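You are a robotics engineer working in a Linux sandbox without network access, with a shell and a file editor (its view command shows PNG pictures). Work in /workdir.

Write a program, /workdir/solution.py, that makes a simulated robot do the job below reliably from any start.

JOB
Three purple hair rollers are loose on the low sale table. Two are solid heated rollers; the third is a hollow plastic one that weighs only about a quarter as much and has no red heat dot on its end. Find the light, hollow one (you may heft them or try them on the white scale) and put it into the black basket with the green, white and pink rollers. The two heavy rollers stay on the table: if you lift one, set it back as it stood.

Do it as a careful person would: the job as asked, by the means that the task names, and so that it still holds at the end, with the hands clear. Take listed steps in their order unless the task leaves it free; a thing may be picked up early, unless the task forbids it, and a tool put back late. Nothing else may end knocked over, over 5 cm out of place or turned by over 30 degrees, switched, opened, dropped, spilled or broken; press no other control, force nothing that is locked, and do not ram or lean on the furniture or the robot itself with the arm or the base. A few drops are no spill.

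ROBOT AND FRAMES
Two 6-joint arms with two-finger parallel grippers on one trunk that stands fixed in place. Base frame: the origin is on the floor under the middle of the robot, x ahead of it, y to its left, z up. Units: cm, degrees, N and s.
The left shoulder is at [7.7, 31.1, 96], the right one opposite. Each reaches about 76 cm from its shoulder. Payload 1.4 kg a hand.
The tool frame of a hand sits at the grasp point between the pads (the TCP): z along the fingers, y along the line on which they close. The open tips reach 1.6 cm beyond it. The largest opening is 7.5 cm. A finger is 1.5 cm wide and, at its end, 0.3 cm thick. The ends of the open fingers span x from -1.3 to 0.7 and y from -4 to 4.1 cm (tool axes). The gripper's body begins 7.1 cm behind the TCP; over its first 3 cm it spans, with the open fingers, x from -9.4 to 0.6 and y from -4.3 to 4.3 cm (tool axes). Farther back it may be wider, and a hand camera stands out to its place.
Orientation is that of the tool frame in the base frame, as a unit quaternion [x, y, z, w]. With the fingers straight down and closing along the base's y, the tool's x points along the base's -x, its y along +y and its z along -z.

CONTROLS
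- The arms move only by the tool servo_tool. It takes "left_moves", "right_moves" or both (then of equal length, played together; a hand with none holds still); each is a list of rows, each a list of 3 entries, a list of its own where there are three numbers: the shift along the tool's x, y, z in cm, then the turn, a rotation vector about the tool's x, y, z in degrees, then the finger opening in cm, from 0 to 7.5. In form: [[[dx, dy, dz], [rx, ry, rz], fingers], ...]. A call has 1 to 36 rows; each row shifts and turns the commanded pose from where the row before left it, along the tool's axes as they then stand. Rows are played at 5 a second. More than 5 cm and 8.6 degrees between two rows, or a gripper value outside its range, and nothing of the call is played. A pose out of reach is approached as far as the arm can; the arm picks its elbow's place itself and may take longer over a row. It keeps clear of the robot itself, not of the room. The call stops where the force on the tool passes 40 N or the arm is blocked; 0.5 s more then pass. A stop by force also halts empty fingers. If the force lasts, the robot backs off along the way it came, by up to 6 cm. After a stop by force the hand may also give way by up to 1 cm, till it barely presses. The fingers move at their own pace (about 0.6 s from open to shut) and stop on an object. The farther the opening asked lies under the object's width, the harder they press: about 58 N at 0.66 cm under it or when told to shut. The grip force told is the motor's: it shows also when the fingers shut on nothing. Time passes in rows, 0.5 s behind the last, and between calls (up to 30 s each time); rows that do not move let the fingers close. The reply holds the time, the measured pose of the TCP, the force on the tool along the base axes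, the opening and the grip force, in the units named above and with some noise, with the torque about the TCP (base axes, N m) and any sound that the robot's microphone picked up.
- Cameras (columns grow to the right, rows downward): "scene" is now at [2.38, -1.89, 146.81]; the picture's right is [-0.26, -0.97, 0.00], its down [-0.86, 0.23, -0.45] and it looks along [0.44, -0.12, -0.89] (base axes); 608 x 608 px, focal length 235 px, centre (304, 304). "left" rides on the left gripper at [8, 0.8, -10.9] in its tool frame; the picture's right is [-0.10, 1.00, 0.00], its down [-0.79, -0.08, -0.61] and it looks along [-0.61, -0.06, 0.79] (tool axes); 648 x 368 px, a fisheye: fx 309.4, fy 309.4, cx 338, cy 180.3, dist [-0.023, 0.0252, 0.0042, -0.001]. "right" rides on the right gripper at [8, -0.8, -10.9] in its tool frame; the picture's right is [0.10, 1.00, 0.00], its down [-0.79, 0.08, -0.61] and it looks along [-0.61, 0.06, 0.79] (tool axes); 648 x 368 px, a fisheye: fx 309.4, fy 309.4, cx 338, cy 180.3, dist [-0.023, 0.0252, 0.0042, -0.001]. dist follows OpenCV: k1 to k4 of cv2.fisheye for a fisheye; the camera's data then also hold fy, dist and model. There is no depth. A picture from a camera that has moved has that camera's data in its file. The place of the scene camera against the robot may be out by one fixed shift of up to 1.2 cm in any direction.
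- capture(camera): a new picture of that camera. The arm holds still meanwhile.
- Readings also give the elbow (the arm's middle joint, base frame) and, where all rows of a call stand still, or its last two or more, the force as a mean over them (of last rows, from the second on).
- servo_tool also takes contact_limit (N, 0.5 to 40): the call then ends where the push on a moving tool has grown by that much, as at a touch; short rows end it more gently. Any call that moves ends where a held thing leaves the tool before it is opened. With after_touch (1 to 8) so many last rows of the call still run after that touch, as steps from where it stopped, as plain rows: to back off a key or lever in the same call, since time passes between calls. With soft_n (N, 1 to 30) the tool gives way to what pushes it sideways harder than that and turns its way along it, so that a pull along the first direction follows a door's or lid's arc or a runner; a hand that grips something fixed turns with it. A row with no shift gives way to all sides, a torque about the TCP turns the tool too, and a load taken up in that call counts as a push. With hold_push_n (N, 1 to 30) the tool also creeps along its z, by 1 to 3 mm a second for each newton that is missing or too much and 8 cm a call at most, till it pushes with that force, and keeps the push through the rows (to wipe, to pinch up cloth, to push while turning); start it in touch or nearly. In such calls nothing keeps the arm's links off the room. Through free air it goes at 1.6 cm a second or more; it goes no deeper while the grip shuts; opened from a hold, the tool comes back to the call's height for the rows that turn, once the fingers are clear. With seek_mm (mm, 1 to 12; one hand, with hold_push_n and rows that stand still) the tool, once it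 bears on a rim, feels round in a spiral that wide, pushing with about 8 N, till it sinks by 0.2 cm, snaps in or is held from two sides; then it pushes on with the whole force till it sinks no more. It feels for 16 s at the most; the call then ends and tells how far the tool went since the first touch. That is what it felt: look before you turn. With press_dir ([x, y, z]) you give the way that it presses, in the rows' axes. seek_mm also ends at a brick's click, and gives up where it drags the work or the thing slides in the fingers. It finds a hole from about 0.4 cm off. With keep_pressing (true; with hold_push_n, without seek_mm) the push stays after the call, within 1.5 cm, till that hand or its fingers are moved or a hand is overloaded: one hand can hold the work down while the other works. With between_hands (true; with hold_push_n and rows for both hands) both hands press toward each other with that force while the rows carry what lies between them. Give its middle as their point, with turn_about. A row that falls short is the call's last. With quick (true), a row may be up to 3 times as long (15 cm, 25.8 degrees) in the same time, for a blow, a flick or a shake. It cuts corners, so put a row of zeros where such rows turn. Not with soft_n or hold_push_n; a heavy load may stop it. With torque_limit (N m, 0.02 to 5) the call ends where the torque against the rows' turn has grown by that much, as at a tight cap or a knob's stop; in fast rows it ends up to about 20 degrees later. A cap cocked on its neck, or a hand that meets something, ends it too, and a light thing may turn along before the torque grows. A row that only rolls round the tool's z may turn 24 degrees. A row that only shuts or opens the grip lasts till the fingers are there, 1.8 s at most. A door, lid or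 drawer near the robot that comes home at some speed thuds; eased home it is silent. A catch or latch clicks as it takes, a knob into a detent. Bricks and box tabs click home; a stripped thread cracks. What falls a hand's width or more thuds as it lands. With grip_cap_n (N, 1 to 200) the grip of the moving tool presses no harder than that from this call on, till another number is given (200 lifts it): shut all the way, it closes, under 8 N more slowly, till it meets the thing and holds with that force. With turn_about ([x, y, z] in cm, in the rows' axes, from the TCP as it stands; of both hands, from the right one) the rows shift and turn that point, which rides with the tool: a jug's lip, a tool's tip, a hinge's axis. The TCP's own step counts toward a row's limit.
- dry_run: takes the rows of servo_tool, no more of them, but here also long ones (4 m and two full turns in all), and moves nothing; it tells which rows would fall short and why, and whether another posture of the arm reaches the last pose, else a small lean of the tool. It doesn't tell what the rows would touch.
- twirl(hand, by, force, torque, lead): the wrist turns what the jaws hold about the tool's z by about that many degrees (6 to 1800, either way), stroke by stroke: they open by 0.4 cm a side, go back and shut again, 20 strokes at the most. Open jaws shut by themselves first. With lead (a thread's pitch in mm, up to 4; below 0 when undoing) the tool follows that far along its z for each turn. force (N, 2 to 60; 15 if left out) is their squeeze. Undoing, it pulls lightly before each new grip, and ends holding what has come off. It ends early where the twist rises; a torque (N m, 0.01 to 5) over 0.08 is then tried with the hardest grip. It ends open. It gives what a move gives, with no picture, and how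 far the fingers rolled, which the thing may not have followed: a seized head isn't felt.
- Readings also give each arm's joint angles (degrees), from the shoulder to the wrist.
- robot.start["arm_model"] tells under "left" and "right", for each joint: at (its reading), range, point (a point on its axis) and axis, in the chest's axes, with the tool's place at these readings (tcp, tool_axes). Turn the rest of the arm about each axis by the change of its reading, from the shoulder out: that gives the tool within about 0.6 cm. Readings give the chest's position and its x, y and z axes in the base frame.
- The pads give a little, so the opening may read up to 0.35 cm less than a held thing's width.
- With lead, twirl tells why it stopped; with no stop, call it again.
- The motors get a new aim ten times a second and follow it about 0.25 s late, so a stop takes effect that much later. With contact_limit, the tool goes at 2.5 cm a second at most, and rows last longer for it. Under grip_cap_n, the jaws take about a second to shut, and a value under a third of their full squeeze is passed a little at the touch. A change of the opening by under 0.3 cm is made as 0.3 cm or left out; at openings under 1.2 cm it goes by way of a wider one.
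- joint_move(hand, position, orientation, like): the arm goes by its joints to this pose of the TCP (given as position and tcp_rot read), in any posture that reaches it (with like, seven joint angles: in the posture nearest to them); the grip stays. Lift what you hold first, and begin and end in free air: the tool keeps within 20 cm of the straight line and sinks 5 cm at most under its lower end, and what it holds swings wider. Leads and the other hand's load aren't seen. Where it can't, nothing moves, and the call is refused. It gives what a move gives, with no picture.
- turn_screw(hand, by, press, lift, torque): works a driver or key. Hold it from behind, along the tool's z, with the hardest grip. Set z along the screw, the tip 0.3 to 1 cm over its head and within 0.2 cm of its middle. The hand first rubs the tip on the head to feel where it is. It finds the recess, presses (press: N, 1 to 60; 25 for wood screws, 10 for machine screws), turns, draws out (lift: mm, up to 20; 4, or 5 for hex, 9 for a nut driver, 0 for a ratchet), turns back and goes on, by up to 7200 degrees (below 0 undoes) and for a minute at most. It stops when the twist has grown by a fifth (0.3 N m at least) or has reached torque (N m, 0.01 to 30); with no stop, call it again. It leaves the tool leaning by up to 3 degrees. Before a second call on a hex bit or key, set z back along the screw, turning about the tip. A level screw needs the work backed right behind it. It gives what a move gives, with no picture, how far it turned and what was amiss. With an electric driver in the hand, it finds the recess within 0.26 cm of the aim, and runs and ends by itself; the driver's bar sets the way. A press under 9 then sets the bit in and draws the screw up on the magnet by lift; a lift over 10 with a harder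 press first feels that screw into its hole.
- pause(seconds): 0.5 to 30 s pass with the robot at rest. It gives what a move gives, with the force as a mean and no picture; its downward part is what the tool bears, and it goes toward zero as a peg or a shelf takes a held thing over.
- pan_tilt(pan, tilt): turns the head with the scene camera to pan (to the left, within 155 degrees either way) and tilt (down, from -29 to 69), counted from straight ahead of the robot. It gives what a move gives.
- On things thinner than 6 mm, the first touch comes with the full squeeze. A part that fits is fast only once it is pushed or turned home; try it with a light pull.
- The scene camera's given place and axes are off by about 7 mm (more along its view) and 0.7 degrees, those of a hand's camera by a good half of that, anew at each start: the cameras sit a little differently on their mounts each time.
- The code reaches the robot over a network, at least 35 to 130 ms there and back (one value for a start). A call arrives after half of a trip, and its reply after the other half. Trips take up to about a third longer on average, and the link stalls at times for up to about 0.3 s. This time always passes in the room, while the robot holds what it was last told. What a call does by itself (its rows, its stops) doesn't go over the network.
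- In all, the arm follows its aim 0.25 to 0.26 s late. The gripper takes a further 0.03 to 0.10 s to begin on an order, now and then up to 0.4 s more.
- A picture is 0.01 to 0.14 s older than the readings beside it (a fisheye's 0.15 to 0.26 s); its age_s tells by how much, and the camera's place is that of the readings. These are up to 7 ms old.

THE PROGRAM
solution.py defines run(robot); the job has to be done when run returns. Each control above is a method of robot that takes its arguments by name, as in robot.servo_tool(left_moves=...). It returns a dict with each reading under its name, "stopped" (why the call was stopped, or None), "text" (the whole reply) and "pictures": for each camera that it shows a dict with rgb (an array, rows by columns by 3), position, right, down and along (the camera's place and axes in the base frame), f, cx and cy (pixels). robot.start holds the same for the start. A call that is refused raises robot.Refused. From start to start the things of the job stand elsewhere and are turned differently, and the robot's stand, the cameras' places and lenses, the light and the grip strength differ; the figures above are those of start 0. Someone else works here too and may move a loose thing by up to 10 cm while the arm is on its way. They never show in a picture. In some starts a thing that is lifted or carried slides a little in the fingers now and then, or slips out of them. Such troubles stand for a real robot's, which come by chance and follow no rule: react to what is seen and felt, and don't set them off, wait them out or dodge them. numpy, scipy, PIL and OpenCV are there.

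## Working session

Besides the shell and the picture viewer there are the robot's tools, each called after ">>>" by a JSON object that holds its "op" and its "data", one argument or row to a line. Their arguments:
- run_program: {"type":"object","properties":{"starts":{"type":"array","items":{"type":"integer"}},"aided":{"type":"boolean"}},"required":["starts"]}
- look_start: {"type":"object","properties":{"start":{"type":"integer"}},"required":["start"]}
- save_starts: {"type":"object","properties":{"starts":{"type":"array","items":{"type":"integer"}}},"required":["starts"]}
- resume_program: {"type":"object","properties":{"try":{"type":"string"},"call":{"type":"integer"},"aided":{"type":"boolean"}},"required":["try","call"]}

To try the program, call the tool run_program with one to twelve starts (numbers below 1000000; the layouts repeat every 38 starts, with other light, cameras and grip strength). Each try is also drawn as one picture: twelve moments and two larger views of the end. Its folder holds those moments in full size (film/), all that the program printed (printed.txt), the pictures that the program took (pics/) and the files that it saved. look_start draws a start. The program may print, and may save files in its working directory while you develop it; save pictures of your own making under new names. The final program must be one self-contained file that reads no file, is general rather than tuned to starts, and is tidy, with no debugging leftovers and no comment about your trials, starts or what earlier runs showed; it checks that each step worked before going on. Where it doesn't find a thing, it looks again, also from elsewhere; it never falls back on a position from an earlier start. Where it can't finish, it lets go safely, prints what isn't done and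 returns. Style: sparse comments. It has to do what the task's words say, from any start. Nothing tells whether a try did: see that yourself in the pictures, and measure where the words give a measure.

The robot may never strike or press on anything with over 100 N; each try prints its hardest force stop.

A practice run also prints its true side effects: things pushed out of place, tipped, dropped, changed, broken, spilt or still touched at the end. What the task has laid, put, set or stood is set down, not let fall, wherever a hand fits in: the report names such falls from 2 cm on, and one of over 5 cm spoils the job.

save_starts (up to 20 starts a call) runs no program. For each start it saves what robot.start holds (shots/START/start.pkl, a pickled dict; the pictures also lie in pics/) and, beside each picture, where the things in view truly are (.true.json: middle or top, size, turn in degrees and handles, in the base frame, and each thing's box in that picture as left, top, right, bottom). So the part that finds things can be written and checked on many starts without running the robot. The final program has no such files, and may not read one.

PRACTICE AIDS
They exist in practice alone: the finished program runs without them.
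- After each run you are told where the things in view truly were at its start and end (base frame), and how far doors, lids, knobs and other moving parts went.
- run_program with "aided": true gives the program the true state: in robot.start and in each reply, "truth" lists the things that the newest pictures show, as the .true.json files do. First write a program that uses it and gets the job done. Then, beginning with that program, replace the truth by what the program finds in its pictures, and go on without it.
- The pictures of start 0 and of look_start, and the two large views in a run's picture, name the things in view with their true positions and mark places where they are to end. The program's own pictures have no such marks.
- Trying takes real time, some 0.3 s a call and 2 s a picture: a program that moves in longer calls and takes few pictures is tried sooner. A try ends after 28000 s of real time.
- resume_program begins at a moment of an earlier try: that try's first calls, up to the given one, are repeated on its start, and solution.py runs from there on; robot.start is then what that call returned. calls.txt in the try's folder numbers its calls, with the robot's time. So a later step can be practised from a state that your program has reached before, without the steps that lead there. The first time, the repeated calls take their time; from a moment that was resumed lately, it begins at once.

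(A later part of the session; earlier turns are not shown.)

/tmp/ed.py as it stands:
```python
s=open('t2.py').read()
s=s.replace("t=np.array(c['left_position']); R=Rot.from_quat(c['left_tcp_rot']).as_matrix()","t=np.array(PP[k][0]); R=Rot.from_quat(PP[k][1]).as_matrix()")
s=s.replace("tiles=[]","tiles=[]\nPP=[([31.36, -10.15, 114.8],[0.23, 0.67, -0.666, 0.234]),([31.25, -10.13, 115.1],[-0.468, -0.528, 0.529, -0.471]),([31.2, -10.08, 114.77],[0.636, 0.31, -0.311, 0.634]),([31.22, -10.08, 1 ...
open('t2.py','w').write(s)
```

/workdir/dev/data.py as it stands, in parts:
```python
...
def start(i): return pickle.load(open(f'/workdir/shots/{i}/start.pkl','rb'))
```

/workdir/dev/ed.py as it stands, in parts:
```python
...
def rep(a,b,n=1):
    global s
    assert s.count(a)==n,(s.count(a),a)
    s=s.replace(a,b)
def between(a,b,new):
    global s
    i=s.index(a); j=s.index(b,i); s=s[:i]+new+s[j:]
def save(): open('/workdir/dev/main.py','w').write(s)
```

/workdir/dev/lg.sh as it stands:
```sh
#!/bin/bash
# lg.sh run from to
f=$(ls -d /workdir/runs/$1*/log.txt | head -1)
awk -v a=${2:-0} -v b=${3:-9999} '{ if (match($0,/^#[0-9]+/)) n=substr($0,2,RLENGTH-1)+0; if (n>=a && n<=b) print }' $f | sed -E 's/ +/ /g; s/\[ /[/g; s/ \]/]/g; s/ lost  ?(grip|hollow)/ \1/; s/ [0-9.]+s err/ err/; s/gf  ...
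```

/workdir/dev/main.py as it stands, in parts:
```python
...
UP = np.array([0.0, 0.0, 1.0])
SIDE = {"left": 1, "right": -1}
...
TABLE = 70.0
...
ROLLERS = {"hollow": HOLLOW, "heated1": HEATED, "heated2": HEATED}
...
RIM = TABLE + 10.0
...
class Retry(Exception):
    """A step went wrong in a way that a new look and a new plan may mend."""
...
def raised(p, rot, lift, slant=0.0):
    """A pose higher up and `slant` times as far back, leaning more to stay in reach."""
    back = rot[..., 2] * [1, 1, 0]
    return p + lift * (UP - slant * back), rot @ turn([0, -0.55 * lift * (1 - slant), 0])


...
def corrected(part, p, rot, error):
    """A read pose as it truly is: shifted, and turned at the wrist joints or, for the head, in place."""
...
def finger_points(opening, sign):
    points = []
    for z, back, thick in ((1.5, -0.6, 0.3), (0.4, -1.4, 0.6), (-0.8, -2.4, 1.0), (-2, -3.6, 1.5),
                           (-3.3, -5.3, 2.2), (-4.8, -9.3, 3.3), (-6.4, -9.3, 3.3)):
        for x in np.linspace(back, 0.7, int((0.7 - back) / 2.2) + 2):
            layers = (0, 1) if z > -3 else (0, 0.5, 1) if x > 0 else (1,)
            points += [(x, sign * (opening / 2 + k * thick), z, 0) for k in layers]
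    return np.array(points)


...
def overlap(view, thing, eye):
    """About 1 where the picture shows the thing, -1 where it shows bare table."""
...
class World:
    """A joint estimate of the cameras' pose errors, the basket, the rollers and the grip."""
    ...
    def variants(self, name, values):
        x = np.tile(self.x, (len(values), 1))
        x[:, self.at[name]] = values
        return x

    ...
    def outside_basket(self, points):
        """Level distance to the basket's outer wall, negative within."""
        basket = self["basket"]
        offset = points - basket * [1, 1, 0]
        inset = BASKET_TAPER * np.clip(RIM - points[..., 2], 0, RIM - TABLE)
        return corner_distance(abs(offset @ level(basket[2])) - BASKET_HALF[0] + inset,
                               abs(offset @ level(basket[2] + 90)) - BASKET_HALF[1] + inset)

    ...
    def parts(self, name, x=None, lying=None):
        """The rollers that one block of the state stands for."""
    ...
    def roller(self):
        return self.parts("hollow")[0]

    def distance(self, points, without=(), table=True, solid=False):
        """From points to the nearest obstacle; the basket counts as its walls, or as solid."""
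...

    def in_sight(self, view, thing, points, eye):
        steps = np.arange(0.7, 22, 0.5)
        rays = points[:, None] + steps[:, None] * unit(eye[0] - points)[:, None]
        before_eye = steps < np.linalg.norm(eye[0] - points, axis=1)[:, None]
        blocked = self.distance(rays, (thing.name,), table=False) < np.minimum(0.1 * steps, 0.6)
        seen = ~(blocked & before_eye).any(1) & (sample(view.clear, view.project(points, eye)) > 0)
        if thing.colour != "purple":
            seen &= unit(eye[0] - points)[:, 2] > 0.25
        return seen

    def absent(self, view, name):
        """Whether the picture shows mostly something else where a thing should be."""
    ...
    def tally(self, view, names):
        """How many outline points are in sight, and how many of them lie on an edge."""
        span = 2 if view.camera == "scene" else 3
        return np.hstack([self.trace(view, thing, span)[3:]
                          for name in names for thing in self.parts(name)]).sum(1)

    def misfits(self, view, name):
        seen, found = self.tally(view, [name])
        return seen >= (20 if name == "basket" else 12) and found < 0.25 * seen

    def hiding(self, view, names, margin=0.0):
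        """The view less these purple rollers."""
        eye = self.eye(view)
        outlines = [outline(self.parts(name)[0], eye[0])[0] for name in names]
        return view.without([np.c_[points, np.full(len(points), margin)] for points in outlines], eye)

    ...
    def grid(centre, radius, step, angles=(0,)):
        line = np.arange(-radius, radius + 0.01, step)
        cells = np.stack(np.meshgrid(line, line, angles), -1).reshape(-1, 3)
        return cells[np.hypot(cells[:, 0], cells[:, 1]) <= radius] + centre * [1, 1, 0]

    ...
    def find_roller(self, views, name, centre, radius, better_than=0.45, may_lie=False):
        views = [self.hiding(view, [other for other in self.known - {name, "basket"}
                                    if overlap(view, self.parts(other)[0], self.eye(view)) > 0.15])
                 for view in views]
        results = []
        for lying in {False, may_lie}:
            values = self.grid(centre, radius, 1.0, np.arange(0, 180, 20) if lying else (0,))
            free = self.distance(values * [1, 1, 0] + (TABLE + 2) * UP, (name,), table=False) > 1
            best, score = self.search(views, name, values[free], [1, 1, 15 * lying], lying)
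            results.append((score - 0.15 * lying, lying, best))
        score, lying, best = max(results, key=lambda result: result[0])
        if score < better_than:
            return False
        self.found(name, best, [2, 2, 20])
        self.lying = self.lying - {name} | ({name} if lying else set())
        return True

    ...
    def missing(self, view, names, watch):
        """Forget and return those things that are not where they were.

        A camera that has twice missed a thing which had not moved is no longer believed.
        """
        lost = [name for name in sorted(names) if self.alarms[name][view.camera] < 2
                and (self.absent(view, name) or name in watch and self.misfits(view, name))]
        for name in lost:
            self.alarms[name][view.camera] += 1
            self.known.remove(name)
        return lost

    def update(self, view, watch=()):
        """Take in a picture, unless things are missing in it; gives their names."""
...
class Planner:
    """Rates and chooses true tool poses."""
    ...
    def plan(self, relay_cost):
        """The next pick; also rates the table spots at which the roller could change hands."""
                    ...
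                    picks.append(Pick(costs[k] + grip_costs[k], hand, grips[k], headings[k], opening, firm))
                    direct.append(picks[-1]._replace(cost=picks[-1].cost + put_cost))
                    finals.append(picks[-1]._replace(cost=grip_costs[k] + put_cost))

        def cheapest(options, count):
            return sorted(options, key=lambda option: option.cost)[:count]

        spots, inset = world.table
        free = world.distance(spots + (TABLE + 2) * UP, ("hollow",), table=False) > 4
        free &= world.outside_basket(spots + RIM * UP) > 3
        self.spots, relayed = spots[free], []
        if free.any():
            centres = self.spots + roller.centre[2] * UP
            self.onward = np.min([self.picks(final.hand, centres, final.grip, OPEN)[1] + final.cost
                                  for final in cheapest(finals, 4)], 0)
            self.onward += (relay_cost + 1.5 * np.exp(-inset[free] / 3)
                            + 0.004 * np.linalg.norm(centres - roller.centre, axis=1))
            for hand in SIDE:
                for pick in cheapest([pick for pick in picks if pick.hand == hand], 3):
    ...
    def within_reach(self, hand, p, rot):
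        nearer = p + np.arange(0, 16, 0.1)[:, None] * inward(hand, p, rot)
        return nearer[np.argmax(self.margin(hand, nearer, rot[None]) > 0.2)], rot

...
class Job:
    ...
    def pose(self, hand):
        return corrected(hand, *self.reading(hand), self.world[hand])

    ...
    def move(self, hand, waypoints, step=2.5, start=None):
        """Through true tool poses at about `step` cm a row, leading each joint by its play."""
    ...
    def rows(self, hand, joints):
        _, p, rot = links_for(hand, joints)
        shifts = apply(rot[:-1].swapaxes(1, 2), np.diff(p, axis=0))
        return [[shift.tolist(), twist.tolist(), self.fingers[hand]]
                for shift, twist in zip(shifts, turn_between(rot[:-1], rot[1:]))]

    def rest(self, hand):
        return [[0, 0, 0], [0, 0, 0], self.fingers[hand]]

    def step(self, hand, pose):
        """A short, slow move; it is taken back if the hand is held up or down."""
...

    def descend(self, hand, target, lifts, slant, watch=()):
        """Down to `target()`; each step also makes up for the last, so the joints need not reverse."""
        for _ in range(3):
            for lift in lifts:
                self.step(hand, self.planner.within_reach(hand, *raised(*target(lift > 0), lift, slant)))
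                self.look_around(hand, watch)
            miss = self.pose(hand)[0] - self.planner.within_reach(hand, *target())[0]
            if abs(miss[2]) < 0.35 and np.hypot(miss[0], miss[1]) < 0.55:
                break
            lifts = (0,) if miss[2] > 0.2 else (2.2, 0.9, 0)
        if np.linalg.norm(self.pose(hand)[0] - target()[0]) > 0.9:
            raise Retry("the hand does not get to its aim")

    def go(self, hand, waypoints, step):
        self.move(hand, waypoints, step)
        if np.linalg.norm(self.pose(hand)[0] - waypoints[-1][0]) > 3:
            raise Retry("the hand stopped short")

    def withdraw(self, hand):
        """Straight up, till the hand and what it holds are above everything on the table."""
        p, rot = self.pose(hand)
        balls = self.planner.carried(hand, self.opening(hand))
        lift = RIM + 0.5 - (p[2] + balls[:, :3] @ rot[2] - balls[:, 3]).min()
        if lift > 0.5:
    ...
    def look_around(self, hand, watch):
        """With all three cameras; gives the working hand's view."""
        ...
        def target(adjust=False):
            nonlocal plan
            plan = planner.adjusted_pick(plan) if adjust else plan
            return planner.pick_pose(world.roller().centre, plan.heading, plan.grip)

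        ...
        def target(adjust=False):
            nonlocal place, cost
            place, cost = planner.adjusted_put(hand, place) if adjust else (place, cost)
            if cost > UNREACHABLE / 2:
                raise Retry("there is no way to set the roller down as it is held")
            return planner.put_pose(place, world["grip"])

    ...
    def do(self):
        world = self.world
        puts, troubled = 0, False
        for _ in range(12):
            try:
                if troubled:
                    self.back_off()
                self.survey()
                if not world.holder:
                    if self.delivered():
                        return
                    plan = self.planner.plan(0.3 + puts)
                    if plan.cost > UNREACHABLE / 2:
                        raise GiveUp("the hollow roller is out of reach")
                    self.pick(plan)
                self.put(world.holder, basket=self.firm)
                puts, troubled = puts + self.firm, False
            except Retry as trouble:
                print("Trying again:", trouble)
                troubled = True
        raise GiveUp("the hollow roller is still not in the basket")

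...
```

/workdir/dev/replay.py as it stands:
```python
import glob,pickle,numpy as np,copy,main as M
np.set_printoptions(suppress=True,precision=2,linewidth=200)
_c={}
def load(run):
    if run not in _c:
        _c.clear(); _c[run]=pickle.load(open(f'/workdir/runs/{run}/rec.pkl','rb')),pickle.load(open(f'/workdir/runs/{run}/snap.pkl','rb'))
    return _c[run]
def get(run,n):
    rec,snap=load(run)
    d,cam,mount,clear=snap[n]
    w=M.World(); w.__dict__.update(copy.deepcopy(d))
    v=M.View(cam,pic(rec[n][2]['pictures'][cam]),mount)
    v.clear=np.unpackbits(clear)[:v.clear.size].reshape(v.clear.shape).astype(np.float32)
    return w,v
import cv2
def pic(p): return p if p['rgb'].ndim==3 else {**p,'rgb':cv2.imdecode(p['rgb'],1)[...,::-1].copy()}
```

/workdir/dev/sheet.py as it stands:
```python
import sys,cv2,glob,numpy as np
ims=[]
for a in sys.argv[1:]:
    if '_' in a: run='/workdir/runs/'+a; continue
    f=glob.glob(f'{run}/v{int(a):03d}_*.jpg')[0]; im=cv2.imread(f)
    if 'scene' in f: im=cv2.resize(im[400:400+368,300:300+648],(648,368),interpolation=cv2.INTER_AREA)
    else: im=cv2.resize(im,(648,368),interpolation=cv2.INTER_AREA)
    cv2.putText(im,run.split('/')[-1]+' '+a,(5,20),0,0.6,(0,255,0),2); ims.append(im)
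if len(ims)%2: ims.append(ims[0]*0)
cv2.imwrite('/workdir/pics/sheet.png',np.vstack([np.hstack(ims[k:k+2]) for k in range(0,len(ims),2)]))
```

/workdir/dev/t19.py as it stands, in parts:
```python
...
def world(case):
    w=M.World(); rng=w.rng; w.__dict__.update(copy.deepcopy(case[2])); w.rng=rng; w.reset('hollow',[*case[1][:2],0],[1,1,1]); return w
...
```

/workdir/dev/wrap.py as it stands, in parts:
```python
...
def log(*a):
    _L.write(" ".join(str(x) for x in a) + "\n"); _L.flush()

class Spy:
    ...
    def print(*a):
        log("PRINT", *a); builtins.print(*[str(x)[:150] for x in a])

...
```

```bash
cd /workdir/dev; cat > t35.py <<'E'
import replay as R, main as M, numpy as np, sys, glob, os, re, copy
from main import *
B=np.array([(0.6,y,z,0) for y in np.arange(-4.3,4.31,.43) for z in np.arange(-7.1,-10.11,-.3)])
for d in sorted(sum([glob.glob('/workdir/runs/'+p) for p in sys.argv[1:]],[])):
    run=os.path.basename(d)
    rec,snap=R.load(run); rows=[]
    L=open(d+'/log.txt').read().splitlines()
    for n in sorted(snap):
        dd,cam=snap[n][:2]
        if cam=='scene': continue
        w=World(); w.__dict__.update(dd); pl=Planner(w)
        p,rot=corrected(cam,*w.frames[cam],w[cam])
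        if p[2]>85: continue
        g=w.distance(p+B[:,:3]@rot.T,('hollow',))-B[:,3]
        C=np.array([(x,0.8*SIDE[cam],-12.1) for x in np.arange(-1,7.5,.3)]); gb=w.distance(p+C@rot.T,('hollow',)).min()-.5
        m=[L[i+1] for i,l in enumerate(L) if l.startswith(f'#{n-1} t=')]
        if min(g.min(),gb)<1.0: print(run,n,f'box {g.min():.2f} {B[g.argmin()][1:3]} bracket {gb:.2f} z {p[2]:.1f} tilt {np.degrees(np.arccos(-rot[2,2])):.0f}',m[0][:40] if m else '')
E
python t35.py '02[0-2]*'
```

```text
020_start42 34 box 0.86 [-4.3 -8.3] bracket 0.86 z 77.4 tilt 62    miss [-0.01  0.02 -0.07] 0.2 gap 0.89
020_start42 38 box 0.13 [-4.3 -8.9] bracket 0.44 z 76.3 tilt 61    miss [-0.05  0.05  0.04] 0.3 gap 0.59
020_start43 53 box 1.78 [ 4.3 -7.7] bracket 0.94 z 76.0 tilt 44    miss [ 0.02  0.27 -0.21] 0.6 gap 0.96
020_start47 33 box 0.99 [ 4.3 -8. ] bracket 1.14 z 77.5 tilt 61    miss [-0.06 -0.04  0.04] 0.2 gap 1.18
020_start47 37 box 0.10 [ 4.3 -8.6] bracket 0.64 z 76.3 tilt 60    miss [ 0.04 -0.01  0.04] 0.3 gap 0.66
020_start49 37 box 0.78 [-4.3 -8.3] bracket 0.77 z 76.5 tilt 56    miss [-0.13 -0.16 -0.03] 0.4 gap 0.85
020_start74 74 box 3.09 [ -4.3 -10.1] bracket 0.66 z 75.6 tilt 45    miss [-0.24 -0.1  -0.1 ] 0.3 gap 0.68
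021_start54 44 box 3.00 [ -4.3 -10.1] bracket 0.84 z 75.8 tilt 48    miss [-0.01 -0.05 -0.14] 0.4 gap 0.87
021_start58 51 box 0.98 [ 4.3 -8.3] bracket 0.57 z 76.4 tilt 55    miss [ 0.22 -0.15  0.37] 1.0 gap 0.59
021_start58 55 box 0.66 [ 4.3 -8.3] bracket 0.64 z 76.0 tilt 54    miss [0.02 0.09 0.02] 0.5 gap 0.74 sl
021_start60 44 box 1.40 [-4.3 -8.3] bracket 0.62 z 76.1 tilt 50    miss [-0.06 -0.01  0.03] 0.1 gap 0.67
022_start102 63 box 1.77 [ 4.3 -8. ] bracket 0.84 z 77.6 tilt 56    miss [ 0.19 -0.52  0.22] 0.7 gap 0.95
022_start102 67 box 0.88 [ 4.3 -8. ] bracket 0.66 z 76.6 tilt 56    miss [0.03 0.28 0.51] 1.0 gap 0.72 sl
022_start102 71 box 0.86 [ 4.3 -8.6] bracket 0.22 z 76.4 tilt 56    miss [ 0.35 -0.12  0.28] 0.8 gap 0.28
022_start106 43 box 3.29 [-4.3 -9.8] bracket 0.85 z 76.2 tilt 48    miss [ 0.14 -0.06  0.28] 0.6 gap 0.91
022_start107 89 box 0.99 [ 4.3 -8.3] bracket 0.56 z 77.5 tilt 62    miss [ 0.02 -0.28  0.09] 0.4 gap 0.66
022_start107 93 box 0.61 [ 4.3 -8.3] bracket 0.56 z 77.2 tilt 63    miss [ 0.38 -0.16  1.01] 1.6 gap 0.55
022_start107 97 box 0.57 [ 4.3 -8.6] bracket 0.33 z 77.1 tilt 63    miss [ 0.44 -0.3   0.85] 1.9 gap 0.32
022_start107 101 box 0.46 [ 4.3 -8.3] bracket 0.47 z 77.0 tilt 63    miss [ 0.47 -0.14  0.79] 1.6 gap 0.45
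022_start107 123 box 0.71 [ 4.3 -8.3] bracket 0.71 z 77.3 tilt 62    miss [-0.38 -0.13 -0.37] 0.8 gap 0.73
022_start107 127 box 0.56 [ 4.3 -8.6] bracket 0.51 z 77.1 tilt 63    miss [ 0.38 -0.16  0.62] 1.2 gap 0.53
022_start107 131 box 0.48 [ 4.3 -8.3] bracket 0.58 z 77.1 tilt 63    miss [ 0.47 -0.08  0.64] 1.3 gap 0.60
022_start107 135 box 0.43 [ 4.3 -8.6] bracket 0.48 z 77.0 tilt 63    miss [ 0.16 -0.21  0.55] 1.0 gap 0.49
022_start108 55 box 2.22 [ 4.3 -7.7] bracket 0.80 z 76.3 tilt 44    miss [-0.    0.11  0.14] 0.4 gap 0.83
022_start109 43 box 3.56 [-4.3 -7.1] bracket 0.86 z 75.2 tilt 40    miss [-0.24 -0.07 -0.18] 0.5 gap 0.80
022_start77 81 box 2.85 [ 4.3 -7.7] bracket 0.69 z 76.2 tilt 41    miss [ 0.3  -0.08  0.08] 0.5 gap 0.55
022_start78 81 box 1.39 [ 4.3 -8.6] bracket 0.42 z 75.5 tilt 47    miss [-0.11  0.11  0.03] 0.5 gap 0.56
```

```bash
cd /workdir/dev; cp main.py main_v6.py; cat ed.py; cat > e1.py <<'E'
from ed import *
rep('''    def hiding(self, view, names, margin=0.0):''','''    def strayed(self, view, name):
        """Whether a roller shows clearly better at another place nearby."""
        seen, found = self.tally(view, [name])
        if name not in ROLLERS or found > 0.5 * seen:
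            return False
        view, eye = self.hiding(view, self.known - {"basket", name}, 0.3), self.eye(view)
        places = self.grid(self[name], 12, 1.0)
        places = places[(np.linalg.norm((places - self[name])[:, :2], axis=1) > 3)
                        & (self.room_at(places, name, solid=True) > 1.5)]
        there = overlap(view, self.parts(name, self.variants(name, places), False)[0], eye)
        return there.max(initial=0) > max(0.4, overlap(view, self.parts(name)[0], eye) + 0.3)

    def hiding(self, view, names, margin=0.0):''')
rep('''    def in_sight(self, view, thing, points, eye):''','''    def room_at(self, places, name, solid=False):
        """How far places on the table are from everything but the named roller."""
        return self.distance(places * [1, 1, 0] + (TABLE + 2) * UP, (name,), table=False, solid=solid)

    def in_sight(self, view, thing, points, eye):''')
rep('''            free = self.distance(values * [1, 1, 0] + (TABLE + 2) * UP, (name,), table=False) > 1
''','''            free = self.room_at(values, name) > 1
''')
rep('''        free = world.distance(spots + (TABLE + 2) * UP, ("hollow",), table=False) > 4
        free &= world.outside_basket(spots + RIM * UP) > 3
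''','''        free = (world.room_at(spots, "hollow") > 4) & (world.outside_basket(spots + RIM * UP) > 3)
''')
rep('''        lost = [name for name in sorted(names) if self.alarms[name][view.camera] < 2
                and (self.absent(view, name) or name in watch and self.misfits(view, name))]
''','''        def gone(name):
            tests = [self.absent] + [self.misfits, self.strayed] * (name in watch)
            return self.alarms[name][view.camera] < 2 and any(test(view, name) for test in tests)

        lost = list(filter(gone, sorted(names)))
''')
between('''    def descend(self''','''    def go(self''','''    def descend(self, hand, target, lifts, slant, watch=()):
        """Down to `target()`; each step also makes up for the last, so the joints need not reverse."""
        steps, tolerance = [], 0.9
        for _ in range(3):
            for lift in lifts:
                aim = self.planner.within_reach(hand, *raised(*target(lift > 0), lift, slant))
                self.step(hand, aim)
                steps.append((aim, self.pose(hand)))
                self.look_around(hand, watch)
            if lifts == (0,) and all(got[0][2] - aim[0][2] > 0.4 for aim, got in steps[-2:]):
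                # It rests on something: take the pressure off.
                for aim, got in steps[-2:]:
                    self.move(hand, [got], 0.8, start=aim)
                tolerance = 1.5 if self.world.holder else tolerance
                break
            miss = self.pose(hand)[0] - self.planner.within_reach(hand, *target())[0]
            if abs(miss[2]) < 0.35 and np.hypot(miss[0], miss[1]) < 0.55:
                break
            lifts = (0,) if miss[2] > 0.2 else (2.2, 0.9, 0)
        if np.linalg.norm(self.pose(hand)[0] - target()[0]) > tolerance:
            raise Retry("the hand does not get to its aim")

''')
rep('''(-2, -3.6, 1.5),
                           (-3.3, -5.3, 2.2),''','''(-2, -3.6, 1.5),
                           (-2.65, 0, 1.85), (-3.3, -5.3, 2.2),''')
rep("self.planner.plan(0.3 + puts)","self.planner.plan(0.3 + 0.5 * puts)")
save()
E
python e1.py; grep -n "def go" -B3 -A3 main.py; cat exp_tips.py
```

```text
s=open('/workdir/dev/main.py').read()
def rep(a,b,n=1):
    global s
    assert s.count(a)==n,(s.count(a),a)
    s=s.replace(a,b)
def between(a,b,new):
    global s
    i=s.index(a); j=s.index(b,i); s=s[:i]+new+s[j:]
def save(): open('/workdir/dev/main.py','w').write(s)
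774-
775-        A camera that has twice missed a thing which had not moved is no longer believed.
776-        """
777:        def gone(name):
778-            tests = [self.absent] + [self.misfits, self.strayed] * (name in watch)
779-            return self.alarms[name][view.camera] < 2 and any(test(view, name) for test in tests)
780-
--
1200-        if np.linalg.norm(self.pose(hand)[0] - target()[0]) > tolerance:
1201-            raise Retry("the hand does not get to its aim")
1202-
1203:    def go(self, hand, waypoints, step):
1204-        self.move(hand, waypoints, step)
1205-        if np.linalg.norm(self.pose(hand)[0] - waypoints[-1][0]) > 3:
1206-            raise Retry("the hand stopped short")

def _do(self):
    world, planner = self.world, self.planner
    global GRIP_FORCE
    for ahead, below, force in ((0.2, 1.2, 20), (0.8, 1.2, 3), (0.2, 2.1, 4), (0.5, 1.2, 6), (-0.4, 2.1, 20)):
        for attempt in range(2):
            try:
                self.back_off(); self.survey()
                if "hollow" in world.lying: return
                tilts = np.arange(53, 66, 3.0)
                grips = np.c_[FINGERTIP + apply(tool_axes(0, tilts).swapaxes(-1, -2), vector(ahead + 0 * tilts, 0, -below)), tilts, 0 * tilts]
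                opts = [(c, h, g, a) for h in SIDE for g, a, c in zip(grips, *planner.picks(h, world.roller().centre, grips, OPEN))]
                plan = Pick(*min(opts, key=lambda o: o[0]), OPEN); hand = plan.hand
                GRIP_FORCE = force
                self.pick(plan)
                ops = [self.opening(hand)]
                self.step(hand, raised(*self.pose(hand), -1.8))
                for k in range(3):
                    self.servo(hand, [self.rest(hand)] * 15); ops.append(self.opening(hand))
                self.look(hand, measure_grip=True)
                print("held", ahead, below, force, ops, world["grip"] - plan.grip)
                p, rot = self.pose(hand)
                self.step(hand, (p + (73.2 - (p + rot @ world["grip"][:3])[2]) * UP, rot))
                self.let_go(hand)
                break
            except Retry as e:
                print("retry", ahead, below, force, e)
                if "not where" not in str(e): break
Job.do = _do
```

```bash
cd /workdir/dev; cat > exp_drop.py <<'E'

_servo = Job.servo
_D = {"done": 0, "n": 0}
def _sv(self, hand, rows, **o):
    if self.world.holder == hand and len(rows) > 15 and not _D["done"]:
        rng = np.random.default_rng(int(1000 * abs(self.robot.start["pictures"]["scene"]["position"][0])) + _D["n"])
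        _D["n"] += 1
        if rng.random() < 0.75 or _D["n"] > 1:
            _D["done"] = 1
            j = int(len(rows) * rng.uniform(0.15, 0.8))
            _servo(self, hand, rows[:j], **o)
            print("PRACTICE DROP at", self.pose(hand)[0].round(1))
            self.robot.servo_tool(**{hand + "_moves": [[rows[j][0], rows[j][1], 6.0]] + [[[0, 0, 0], [0, 0, 0], 6.0]] * 2})
            return _servo(self, hand, [self.rest(hand)] * 3)
    return _servo(self, hand, rows, **o)
Job.servo = _sv
E
cat main.py wrap.py exp_drop.py > ../solution.py
```

```text
(no output)
```

>>> {"op": "run_program", "data": {
  "starts": [0,3,5,9,14,28],
  "aided": true
}}

```text
start 0: the program ran to its end; ended at 316 s after 128 calls; force stops 0; side effects: roller on the floor; picture: runs/023_start0/film.png
truly, at the start (base frame, cm): hair roller middle [65.5, 11.3, 73.2], turned 3.0 degrees; roller basket middle [65.6, -9.7, 75.0], turned 167.0 degrees; heated roller middle [48.6, 8.4, 73.0], turned 77.0 degrees; heated roller middle [75.3, 12.2, 73.0], turned 53.0 degrees; hair clip box middle [24.4, 67.0, 86.7], turned -4.0 degrees; hair net box middle [35.2, 66.2, 88.5], turned -7.0 degrees; perm rod box middle [12.3, 67.9, 85.0], turned -2.0 degrees; hair net box middle [36.4, 66.1, 118.0], turned -4.0 degrees; hair bead box middle [-1.0, 68.8, 88.5], turned -6.0 degrees; hair roller middle [57.1, -11.3, 73.5], turned 167.0 degrees; hair roller middle [58.7, -4.5, 73.5], turned 167.0 degrees
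truly, at the end (base frame, cm): roller basket middle [65.6, -9.7, 75.0], turned 167.0 degrees; heated roller middle [48.6, 8.4, 73.0], turned 77.0 degrees; heated roller middle [75.3, 12.2, 73.0], turned 53.0 degrees; hair roller middle [58.7, -4.5, 73.5], turned 167.0 degrees
PRACTICE DROP at [52.8 -0.7 88.1]
Trying again: the roller slipped out of the fingers
Trying again: not where it was: hollow
Trying again: not where it was: hollow
Trying again: not where it was: hollow
Trying again: not where it was: hollow
Trying again: not where it was: hollow
Trying again: not where it was: hollow
Trying again: not where it was: hollow
Trying again: not where it was: hollow
Trying again: not where it was: hollow
Trying again: not where it was: hollow
Trying again: not where it was: hollow
Not done: the hollow roller is still not in the basket
calls 128 pictures 72 t 315.6

start 3: the program ran to its end; ended at 108 s after 70 calls; force stops 0; side effects: roller was dropped, not set down; hair roller was let fall 14 cm into its place; picture: runs/023_start3/film.png
truly, at the start (base frame, cm): hair roller middle [68.4, 1.4, 73.2], turned 122.0 degrees; roller basket middle [62.9, -21.2, 75.0], turned -178.0 degrees; heated roller middle [50.3, 8.3, 73.0], turned -41.0 degrees; heated roller middle [82.5, 2.6, 73.0], turned -99.0 degrees; hair clip box middle [29.0, 64.2, 86.7], turned -5.0 degrees; hair net box middle [39.9, 63.2, 88.5], turned -8.0 degrees; hair clip box middle [30.1, 63.7, 121.5], turned -4.0 degrees; hair net box middle [41.0, 63.1, 118.0], turned -5.0 degrees; perm rod box middle [17.0, 65.4, 85.0], turned -3.0 degrees; hair roller middle [55.1, -24.9, 73.5], turned -178.0 degrees; hair roller middle [54.9, -17.9, 73.5], turned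 -178.0 degrees; hair bead box middle [3.7, 66.6, 88.5], turned -8.0 degrees; hair roller middle [65.7, -24.6, 73.5], turned -178.0 degrees; hair roller middle [65.5, -17.6, 73.5], turned -178.0 degrees
truly, at the end (base frame, cm): hair roller middle [61.2, -22.8, 72.4], turned 115.0 degrees; roller basket middle [62.9, -21.2, 75.0], turned -178.0 degrees; heated roller middle [50.3, 8.3, 73.0], turned -41.0 degrees; heated roller middle [82.5, 2.6, 73.0], turned -99.0 degrees; hair roller middle [54.7, -25.0, 73.5], turned -174.0 degrees; hair net box middle [41.0, 63.1, 118.0], turned -5.0 degrees; hair net box middle [39.9, 63.2, 88.5], turned -8.0 degrees; hair clip box middle [30.1, 63.7, 121.5], turned -4.0 degrees; hair clip box middle [29.0, 64.2, 86.7], turned -5.0 degrees; hair roller middle [54.9, -17.9, 73.5], turned -178.0 degrees; perm rod box middle [18.0, 65.4, 119.7], turned -4.0 degrees
PRACTICE DROP at [ 61.2 -21.   87.7]
Trying again: the roller slipped out of the fingers
Done: the hollow roller is in the basket.
calls 70 pictures 44 t 107.5

start 5: the program ran to its end; ended at 66 s after 51 calls; force stops 0; side effects: none; picture: runs/023_start5/film.png
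truly, at the start (base frame, cm): hair roller middle [59.8, 11.3, 73.2], turned 0.0 degrees; roller basket middle [59.1, -11.4, 75.0], turned -170.0 degrees; heated roller middle [52.9, 8.4, 73.0], turned -1.0 degrees; heated roller middle [72.0, 12.5, 73.0], turned -178.0 degrees; hair roller middle [50.7, -9.4, 73.5], turned -170.0 degrees; hair roller middle [52.0, -16.2, 73.5], turned -170.0 degrees; hair roller middle [61.2, -7.5, 73.5], turned -170.0 degrees; hair roller middle [62.4, -14.4, 73.5], turned -170.0 degrees
truly, at the end (base frame, cm): hair roller middle [56.0, -10.6, 73.5], turned -42.0 degrees; roller basket middle [59.1, -11.4, 75.0], turned -170.0 degrees; heated roller middle [52.9, 8.4, 73.0], turned -1.0 degrees; heated roller middle [72.0, 12.5, 73.0], turned -178.0 degrees; hair roller middle [52.0, -16.2, 73.5], turned -170.0 degrees; hair net box middle [30.9, 66.3, 118.0], turned 4.0 degrees; hair net box middle [29.8, 66.2, 88.5], turned 1.0 degrees; hair roller middle [50.7, -9.4, 73.5], turned -170.0 degrees
truly, parts that move: dye scale tare button slides from 0 (shut) to 2 (open) mm: -0 at the start, -0 to -0 on the way, -0 at the end
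Done: the hollow roller is in the basket.
calls 51 pictures 34 t 65.2

start 9: the program ran to its end; ended at 57 s after 32 calls; force stops 0; side effects: roller was dropped, not set down; hair roller was let fall 14 cm into its place; picture: runs/023_start9/film.png
truly, at the start (base frame, cm): hair roller middle [73.9, 16.0, 73.2], turned 179.0 degrees; roller basket middle [59.1, -6.5, 75.0], turned -3.0 degrees; heated roller middle [72.9, 10.1, 73.0], turned -81.0 degrees; heated roller middle [80.3, 12.8, 73.0], turned -71.0 degrees; hair roller middle [50.9, -9.6, 73.5], turned -3.0 degrees; hair roller middle [51.2, -2.6, 73.5], turned -3.0 degrees; hair roller middle [56.2, -9.9, 73.5], turned -3.0 degrees; hair roller middle [56.5, -2.9, 73.5], turned -3.0 degrees; hair roller middle [66.8, -10.4, 73.5], turned -3.0 degrees
truly, at the end (base frame, cm): hair roller middle [60.4, -10.8, 72.4], turned 164.0 degrees; roller basket middle [59.1, -6.5, 75.0], turned -3.0 degrees; heated roller middle [72.9, 10.1, 73.0], turned -81.0 degrees; heated roller middle [80.3, 12.8, 73.0], turned -71.0 degrees; hair roller middle [50.9, -9.6, 73.5], turned -3.0 degrees; hair net box middle [34.0, 69.9, 118.0], turned 0.0 degrees; hair net box middle [32.8, 69.9, 88.5], turned -3.0 degrees; hair roller middle [56.0, -9.8, 73.5], turned -2.0 degrees; hair clip box middle [21.9, 69.9, 86.7], turned 0.0 degrees; hair clip box middle [23.0, 69.6, 121.5], turned 2.0 degrees; hair roller middle [51.2, -2.6, 73.5], turned -3.0 degrees
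PRACTICE DROP at [61.8 -6.  90.2]
Trying again: the roller slipped out of the fingers
Done: the hollow roller is in the basket.
calls 32 pictures 19 t 56.0

start 14: the program ran to its end; ended at 181 s after 119 calls; force stops 0; side effects: none; picture: runs/023_start14/film.png
truly, at the start (base frame, cm): hair roller middle [68.3, 3.1, 73.2], turned -61.0 degrees; roller basket middle [65.4, -12.6, 75.0], turned 179.0 degrees; heated roller middle [53.8, 7.9, 73.0], turned -125.0 degrees; heated roller middle [80.9, 5.4, 73.0], turned -106.0 degrees; hair roller middle [57.5, -16.0, 73.5], turned 179.0 degrees; hair roller middle [57.6, -9.0, 73.5], turned 179.0 degrees
truly, at the end (base frame, cm): hair roller middle [62.3, -12.4, 73.5], turned -168.0 degrees; roller basket middle [65.4, -12.6, 75.0], turned 179.0 degrees; heated roller middle [53.3, 8.1, 73.0], turned -129.0 degrees; heated roller middle [80.9, 5.4, 73.0], turned -106.0 degrees; hair net box middle [25.4, 62.6, 118.0], turned 4.0 degrees; hair net box middle [24.3, 62.5, 88.5], turned 1.0 degrees; hair roller middle [57.5, -16.0, 73.5], turned 179.0 degrees; hair clip box middle [13.4, 61.9, 86.7], turned 4.0 degrees; hair clip box middle [14.5, 61.5, 121.5], turned 5.0 degrees; hair roller middle [57.6, -9.0, 73.5], turned 179.0 degrees; hair roller middle [68.1, -16.2, 73.5], turned 179.0 degrees
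Trying again: not where it was: hollow
PRACTICE DROP at [47.7  6.3 84.1]
Trying again: the roller slipped out of the fingers
Trying again: not where it was: basket
Done: the hollow roller is in the basket.
calls 119 pictures 77 t 181.0

start 28: the program ran to its end; ended at 86 s after 39 calls; force stops 0; side effects: roller was dropped, not set down; hair roller was let fall 10 cm into its place; picture: runs/023_start28/film.png
truly, at the start (base frame, cm): hair roller middle [66.7, -47.7, 73.2], turned 78.0 degrees; roller basket middle [38.9, -56.1, 75.0], turned 83.0 degrees; heated roller middle [44.5, -30.9, 73.0], turned 108.0 degrees; heated roller middle [74.2, -57.6, 73.0], turned 19.0 degrees; hair roller middle [36.4, -47.8, 73.5], turned 83.0 degrees; hair roller middle [43.4, -48.7, 73.5], turned 83.0 degrees; hair roller middle [35.1, -58.3, 73.5], turned 83.0 degrees; hair roller middle [42.0, -59.2, 73.5], turned 83.0 degrees; hair roller middle [34.4, -63.6, 73.5], turned 83.0 degrees
truly, at the end (base frame, cm): hair roller middle [40.6, -51.9, 72.4], turned -138.0 degrees; roller basket middle [38.9, -56.1, 75.0], turned 83.0 degrees; heated roller middle [44.5, -30.9, 73.0], turned 108.0 degrees; heated roller middle [74.2, -57.6, 73.0], turned 19.0 degrees; hair roller middle [34.4, -63.6, 73.5], turned 83.0 degrees; hair roller middle [35.1, -58.3, 73.5], turned 83.0 degrees; hair roller middle [35.7, -47.0, 73.5], turned 86.0 degrees; hair clip box middle [64.7, 31.3, 86.7], turned -47.0 degrees; hair roller middle [41.3, -64.7, 73.5], turned 83.0 degrees; hair roller middle [41.8, -60.0, 73.5], turned 102.0 degrees; hair net box middle [72.0, 23.3, 88.5], turned -50.0 degrees; hair roller middle [43.0, -47.8, 73.5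], turned 79.0 degrees; hair net box middle [72.8, 22.4, 118.0], turned -47.0 degrees
truly, parts that move: dye scale tare button slides from 0 (shut) to 2 (open) mm: -0 at the start, -0 to -0 on the way, -0 at the end
Trying again: not where it was: hollow
PRACTICE DROP at [ 46.2 -48.4  88.1]
Trying again: the roller slipped out of the fingers
Done: the hollow roller is in the basket.
calls 39 pictures 23 t 85.5
```

```bash
cd /workdir/dev; W=200 ./lg.sh 023_start0 20 52 | grep -v "   fit "; python sheet.py 023_start0 $(ls ../runs/023_start0/v0[3-4]*.jpg | sed 's/.*\/v0*//; s/_.*//' | head -6)
```

```text
#20 see left err [0.92 -0.12 -0.17 -0.4 1.5 -0.] hollow [66.78 11.47 73.2] off [1.28 0.17 0.] tilt 0 basket off [1.17 0.01 -0.99] fit hollow 11/12 |
#21 see scene err [0.86 -0.35 0.68 -1.09 0.07 0.32] hollow [66.77 11.44 73.2] off [1.27 0.14 0.] tilt 0 basket off [1.13 0.02 -0.94]
#22 idle right err [1.53 0.95 -0.31 2.52 -2.24 0.3] ok hollow [66.76 11.44 73.2] off [1.26 0.14 0.] tilt 0 basket off [1.14 0.01 -1.02] fit hollow 0/0 |
#23 t=36.3 left 3 rows -> [66.06, 11.11, 74.52] op 4.28 F [-1.2, 0.8, 0.1] 
#24 t=38.5 left 8 rows -> [66.09, 11.1, 77.07] op 4.28 F [7.7, -2.1, -2.7]  miss [0.03 -0.01 -0.25] 0.1 gap 3.02 slack 4.67 |
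> put left fit grip 20/22 |
< measure_grip 0.0s [1.21 -0.25 0.56 44.69 0.09]
#25 see left err [0.89 -0.13 -0.2 -0.25 1.52 -0.01] lost off [1.21 0.16 -0.03] tilt 1 basket off [1.14 0.01 -1.02]
< place 0.3s [18.93 -1.23 -19.32 0. 0.] cost 1.54
< route 0.0s [67.19 11.37 78.] [67.19 11.37 83.] [67.19 11.37 88.] [49.19 -3.83 88.] [49.19 -3.83 83.] [49.19 -3.83 78.] [49.19 -3.83 77.25]
#26 t=44.0 left 21 rows -> [51.59, -0.9, 88.18] op 4.28 F [5.3, -3.7, -0.8] 
PRINT PRACTICE DROP at [52.8 -0.7 88.1]
#27 t=45.2 left 3 rows -> [50.27, -2.13, 88.25] op 5.98 F [4.0, -3.3, -1.2] heard: thud, thud, thud
#28 t=49.8 left 3 rows -> [50.2, -1.96, 88.21] op 0.0 F [0.0, 0.2, -2.5] heard: thud
PRINT Trying again: the roller slipped out of the fingers
> back_off
> survey
< route 0.0s [36.31 23.51 103.]
#29 t=54.6 left 21 rows -> [34.88, 23.13, 104.11] op 0.0 F [-1.8, -0.8, -4.2]  miss [-0.36 -0.09 0.86] 1.8 gap 22.22 slack 1.93 | fit basket 137/137 |
#30 see scene err [0.93 -0.35 0.83 -1.19 0.09 0.33] lost basket off [1.09 0.03 -0.82]
#31 idle left err [0.7 0.21 0.24 -0.35 1.6 0.52] ok basket off [1.11 0.06 -0.83]
#32 idle right err [1.6 0.92 -0.32 2.58 -2.23 0.22] ok basket off [1.12 0.02 -0.93] fit search up [54.95 40.17 0.] 0.08 | fit search lying [70.95 38.47 37.09] 0.08 | fit basket 138/138 |
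#30 see scene err [0.97 -0.4 0.94 -1.27 0.07 0.3] lost basket off [1.07 0.03 -0.91]
#31 idle left err [0.7 0.37 0.38 -0.24 1.53 0.6] ok basket off [1.08 0.05 -0.93]
#32 idle right err [1.64 0.9 -0.31 2.63 -2.22 0.19] ok basket off [1.09 0.02 -1.]
#33 pan_tilt {'pan': -8.258959484753944, 'tilt': 52}
< route 0.0s [35.98 -37.9 103.]
#34 t=59.9 right 6 rows -> [35.51, -38.57, 104.15] op 7.5 F [1.6, -1.4, 1.2]  miss [-0.02 0.11 0.41] 1.0 gap 21.71 slack 2.13 | fit basket 141/142 |
#35 see scene err [1.19 -0.52 1.07 -1.39 0.06 0.34] lost basket off [0.89 0.08 -0.57]
#36 idle left err [0.71 0.43 0.5 -0.14 1.52 0.64] ok basket off [1.04 0.05 -0.72]
#37 idle right err [1.73 0.75 -0.42 2.69 -2.2 0.23] ok basket off [1.05 0.09 -0.75] fit search up [55.19 37.59 0.] -0.09 | fit search lying [67.62 33.08 105.29] 0.25 | fit basket 142/143 |
#35 see scene err [1.35 -0.53 1.26 -1.49 0.06 0.34] lost basket off [1. 0.08 -0.68]
#36 idle left err [0.71 0.5 0.56 -0.08 1.49 0.65] ok basket off [1.01 0.07 -0.76]
#37 idle right err [1.76 0.65 -0.49 2.76 -2.1 0.23] ok basket off [1.03 0.08 -0.79]
#38 pan_tilt {'pan': -34.88086647298974, 'tilt': 52}
< route 0.0s [34.27 -42.72 103.]
#39 t=65.3 right 6 rows -> [33.78, -43.58, 103.33] op 7.5 F [-1.4, 2.3, -2.4]  miss [0.04 -0.07 -0.55] 0.9 gap 20.76 slack 2.09 | fit basket 143/143 |
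#40 see scene err [1.35 -0.54 1.17 -1.74 0.3 0.2] lost basket off [0.99 0.2 -0.82]
#41 idle left err [0.75 0.54 0.57 -0.05 1.46 0.65] ok basket off [0.99 0.1 -0.87]
#42 idle right err [1.81 0.67 -0.48 2.89 -2.01 0.05] ok basket off [1.04 0.03 -0.96] fit search up [67.42 30.25 0.] -0.08 | fit search lying [71.73 38.14 60.09] 0.33 | fit basket 143/143 |
#40 see scene err [1.29 -0.72 1.47 -1.82 0.31 0.12] lost basket off [0.99 0.06 -0.9]
#41 idle left err [0.77 0.59 0.6 -0. 1.42 0.66] ok basket off [0.99 0.07 -0.92]
#42 idle right err [1.83 0.67 -0.49 2.91 -2.01 0.01] ok basket off [1.01 0.03 -0.99]
#43 pan_tilt {'pan': 18.405693906078127, 'tilt': 52}
< route 0.0s [36.98 31.18 103.]
#44 t=71.3 left 7 rows -> [36.18, 30.2, 102.2] op 0.0 F [-2.7, -0.9, -2.9]  miss [-0.03 0.07 -0.29] 1.1 gap 21.06 slack 2.35 |
< route 0.0s [36.83 -33.27 103.]
#45 t=73.8 right 9 rows -> [36.32, -33.74, 104.18] op 7.5 F [-1.9, -0.6, -1.7]  miss [0.08 -0.03 0.26] 0.6 gap 21.58 slack 2.13 | fit basket 140/141 |
#46 see scene err [1.56 -0.29 1.46 -1.57 0.02 0.11] lost basket off [0.84 -0.15 -0.41]
#47 idle left err [0.73 0.52 0.61 0.02 1.43 0.55] ok basket off [0.82 -0.11 -0.64]
#48 idle right err [1.92 0.57 -0.56 3. -1.95 -0.01] ok basket off [0.78 -0.01 -0.71] fit search up [55.15 -13.08 0.] -0.33 | fit search lying [104.6 -25.59 86.93] -0.25 | fit basket 140/141 |
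#46 see scene err [1.59 -0.23 1.52 -1.56 -0.05 0.31] lost basket off [0.75 -0. -0.65]
#47 idle left err [0.72 0.55 0.61 0.05 1.46 0.58] ok basket off [0.73 -0.02 -0.74]
#48 idle right err [1.93 0.5 -0.6 3.06 -1.86 -0.02] ok basket off [0.73 0.01 -0.79]
#49 pan_tilt {'pan': -61.64654411742121, 'tilt': 52}
< route 0.0s [35.52 20.55 103.]
#50 t=80.5 left 9 rows -> [34.74, 19.59, 102.22] op 0.0 F [-2.0, 2.0, -1.7]  miss [0.08 0.05 -0.26] 0.4 gap 21.09 slack 2.17 |
< route 0.0s [31.48 -47.65 103.]
#51 t=83.4 right 11 rows -> [30.88, -48.71, 103.75] op 7.5 F [0.4, 0.0, 0.6]  miss [0.12 -0.06 -0.25] 0.9 gap 21.05 slack 2.01 | fit basket 135/137 |
#52 see scene err [0.96 -0.15 0.85 -1.42 0.54 -0.04] lost basket off [0.97 0.27 -0.82]
#52 see scene err [0.8 -0.28 1.12 -1.46 0.6 -0.05] hollow [52.73 39.93 73.2] off [-5.97 44.43 -0.3] tilt 0 basket off [0.92 0.1 -0.94]
#52 see scene err [0.75 -0.35 1.29 -1.49 0.61 -0.11] hollow [53.59 40. 73.2] off [-5.11 44.5 -0.3] tilt 0 basket off [0.91 0.09 -0.93]
```

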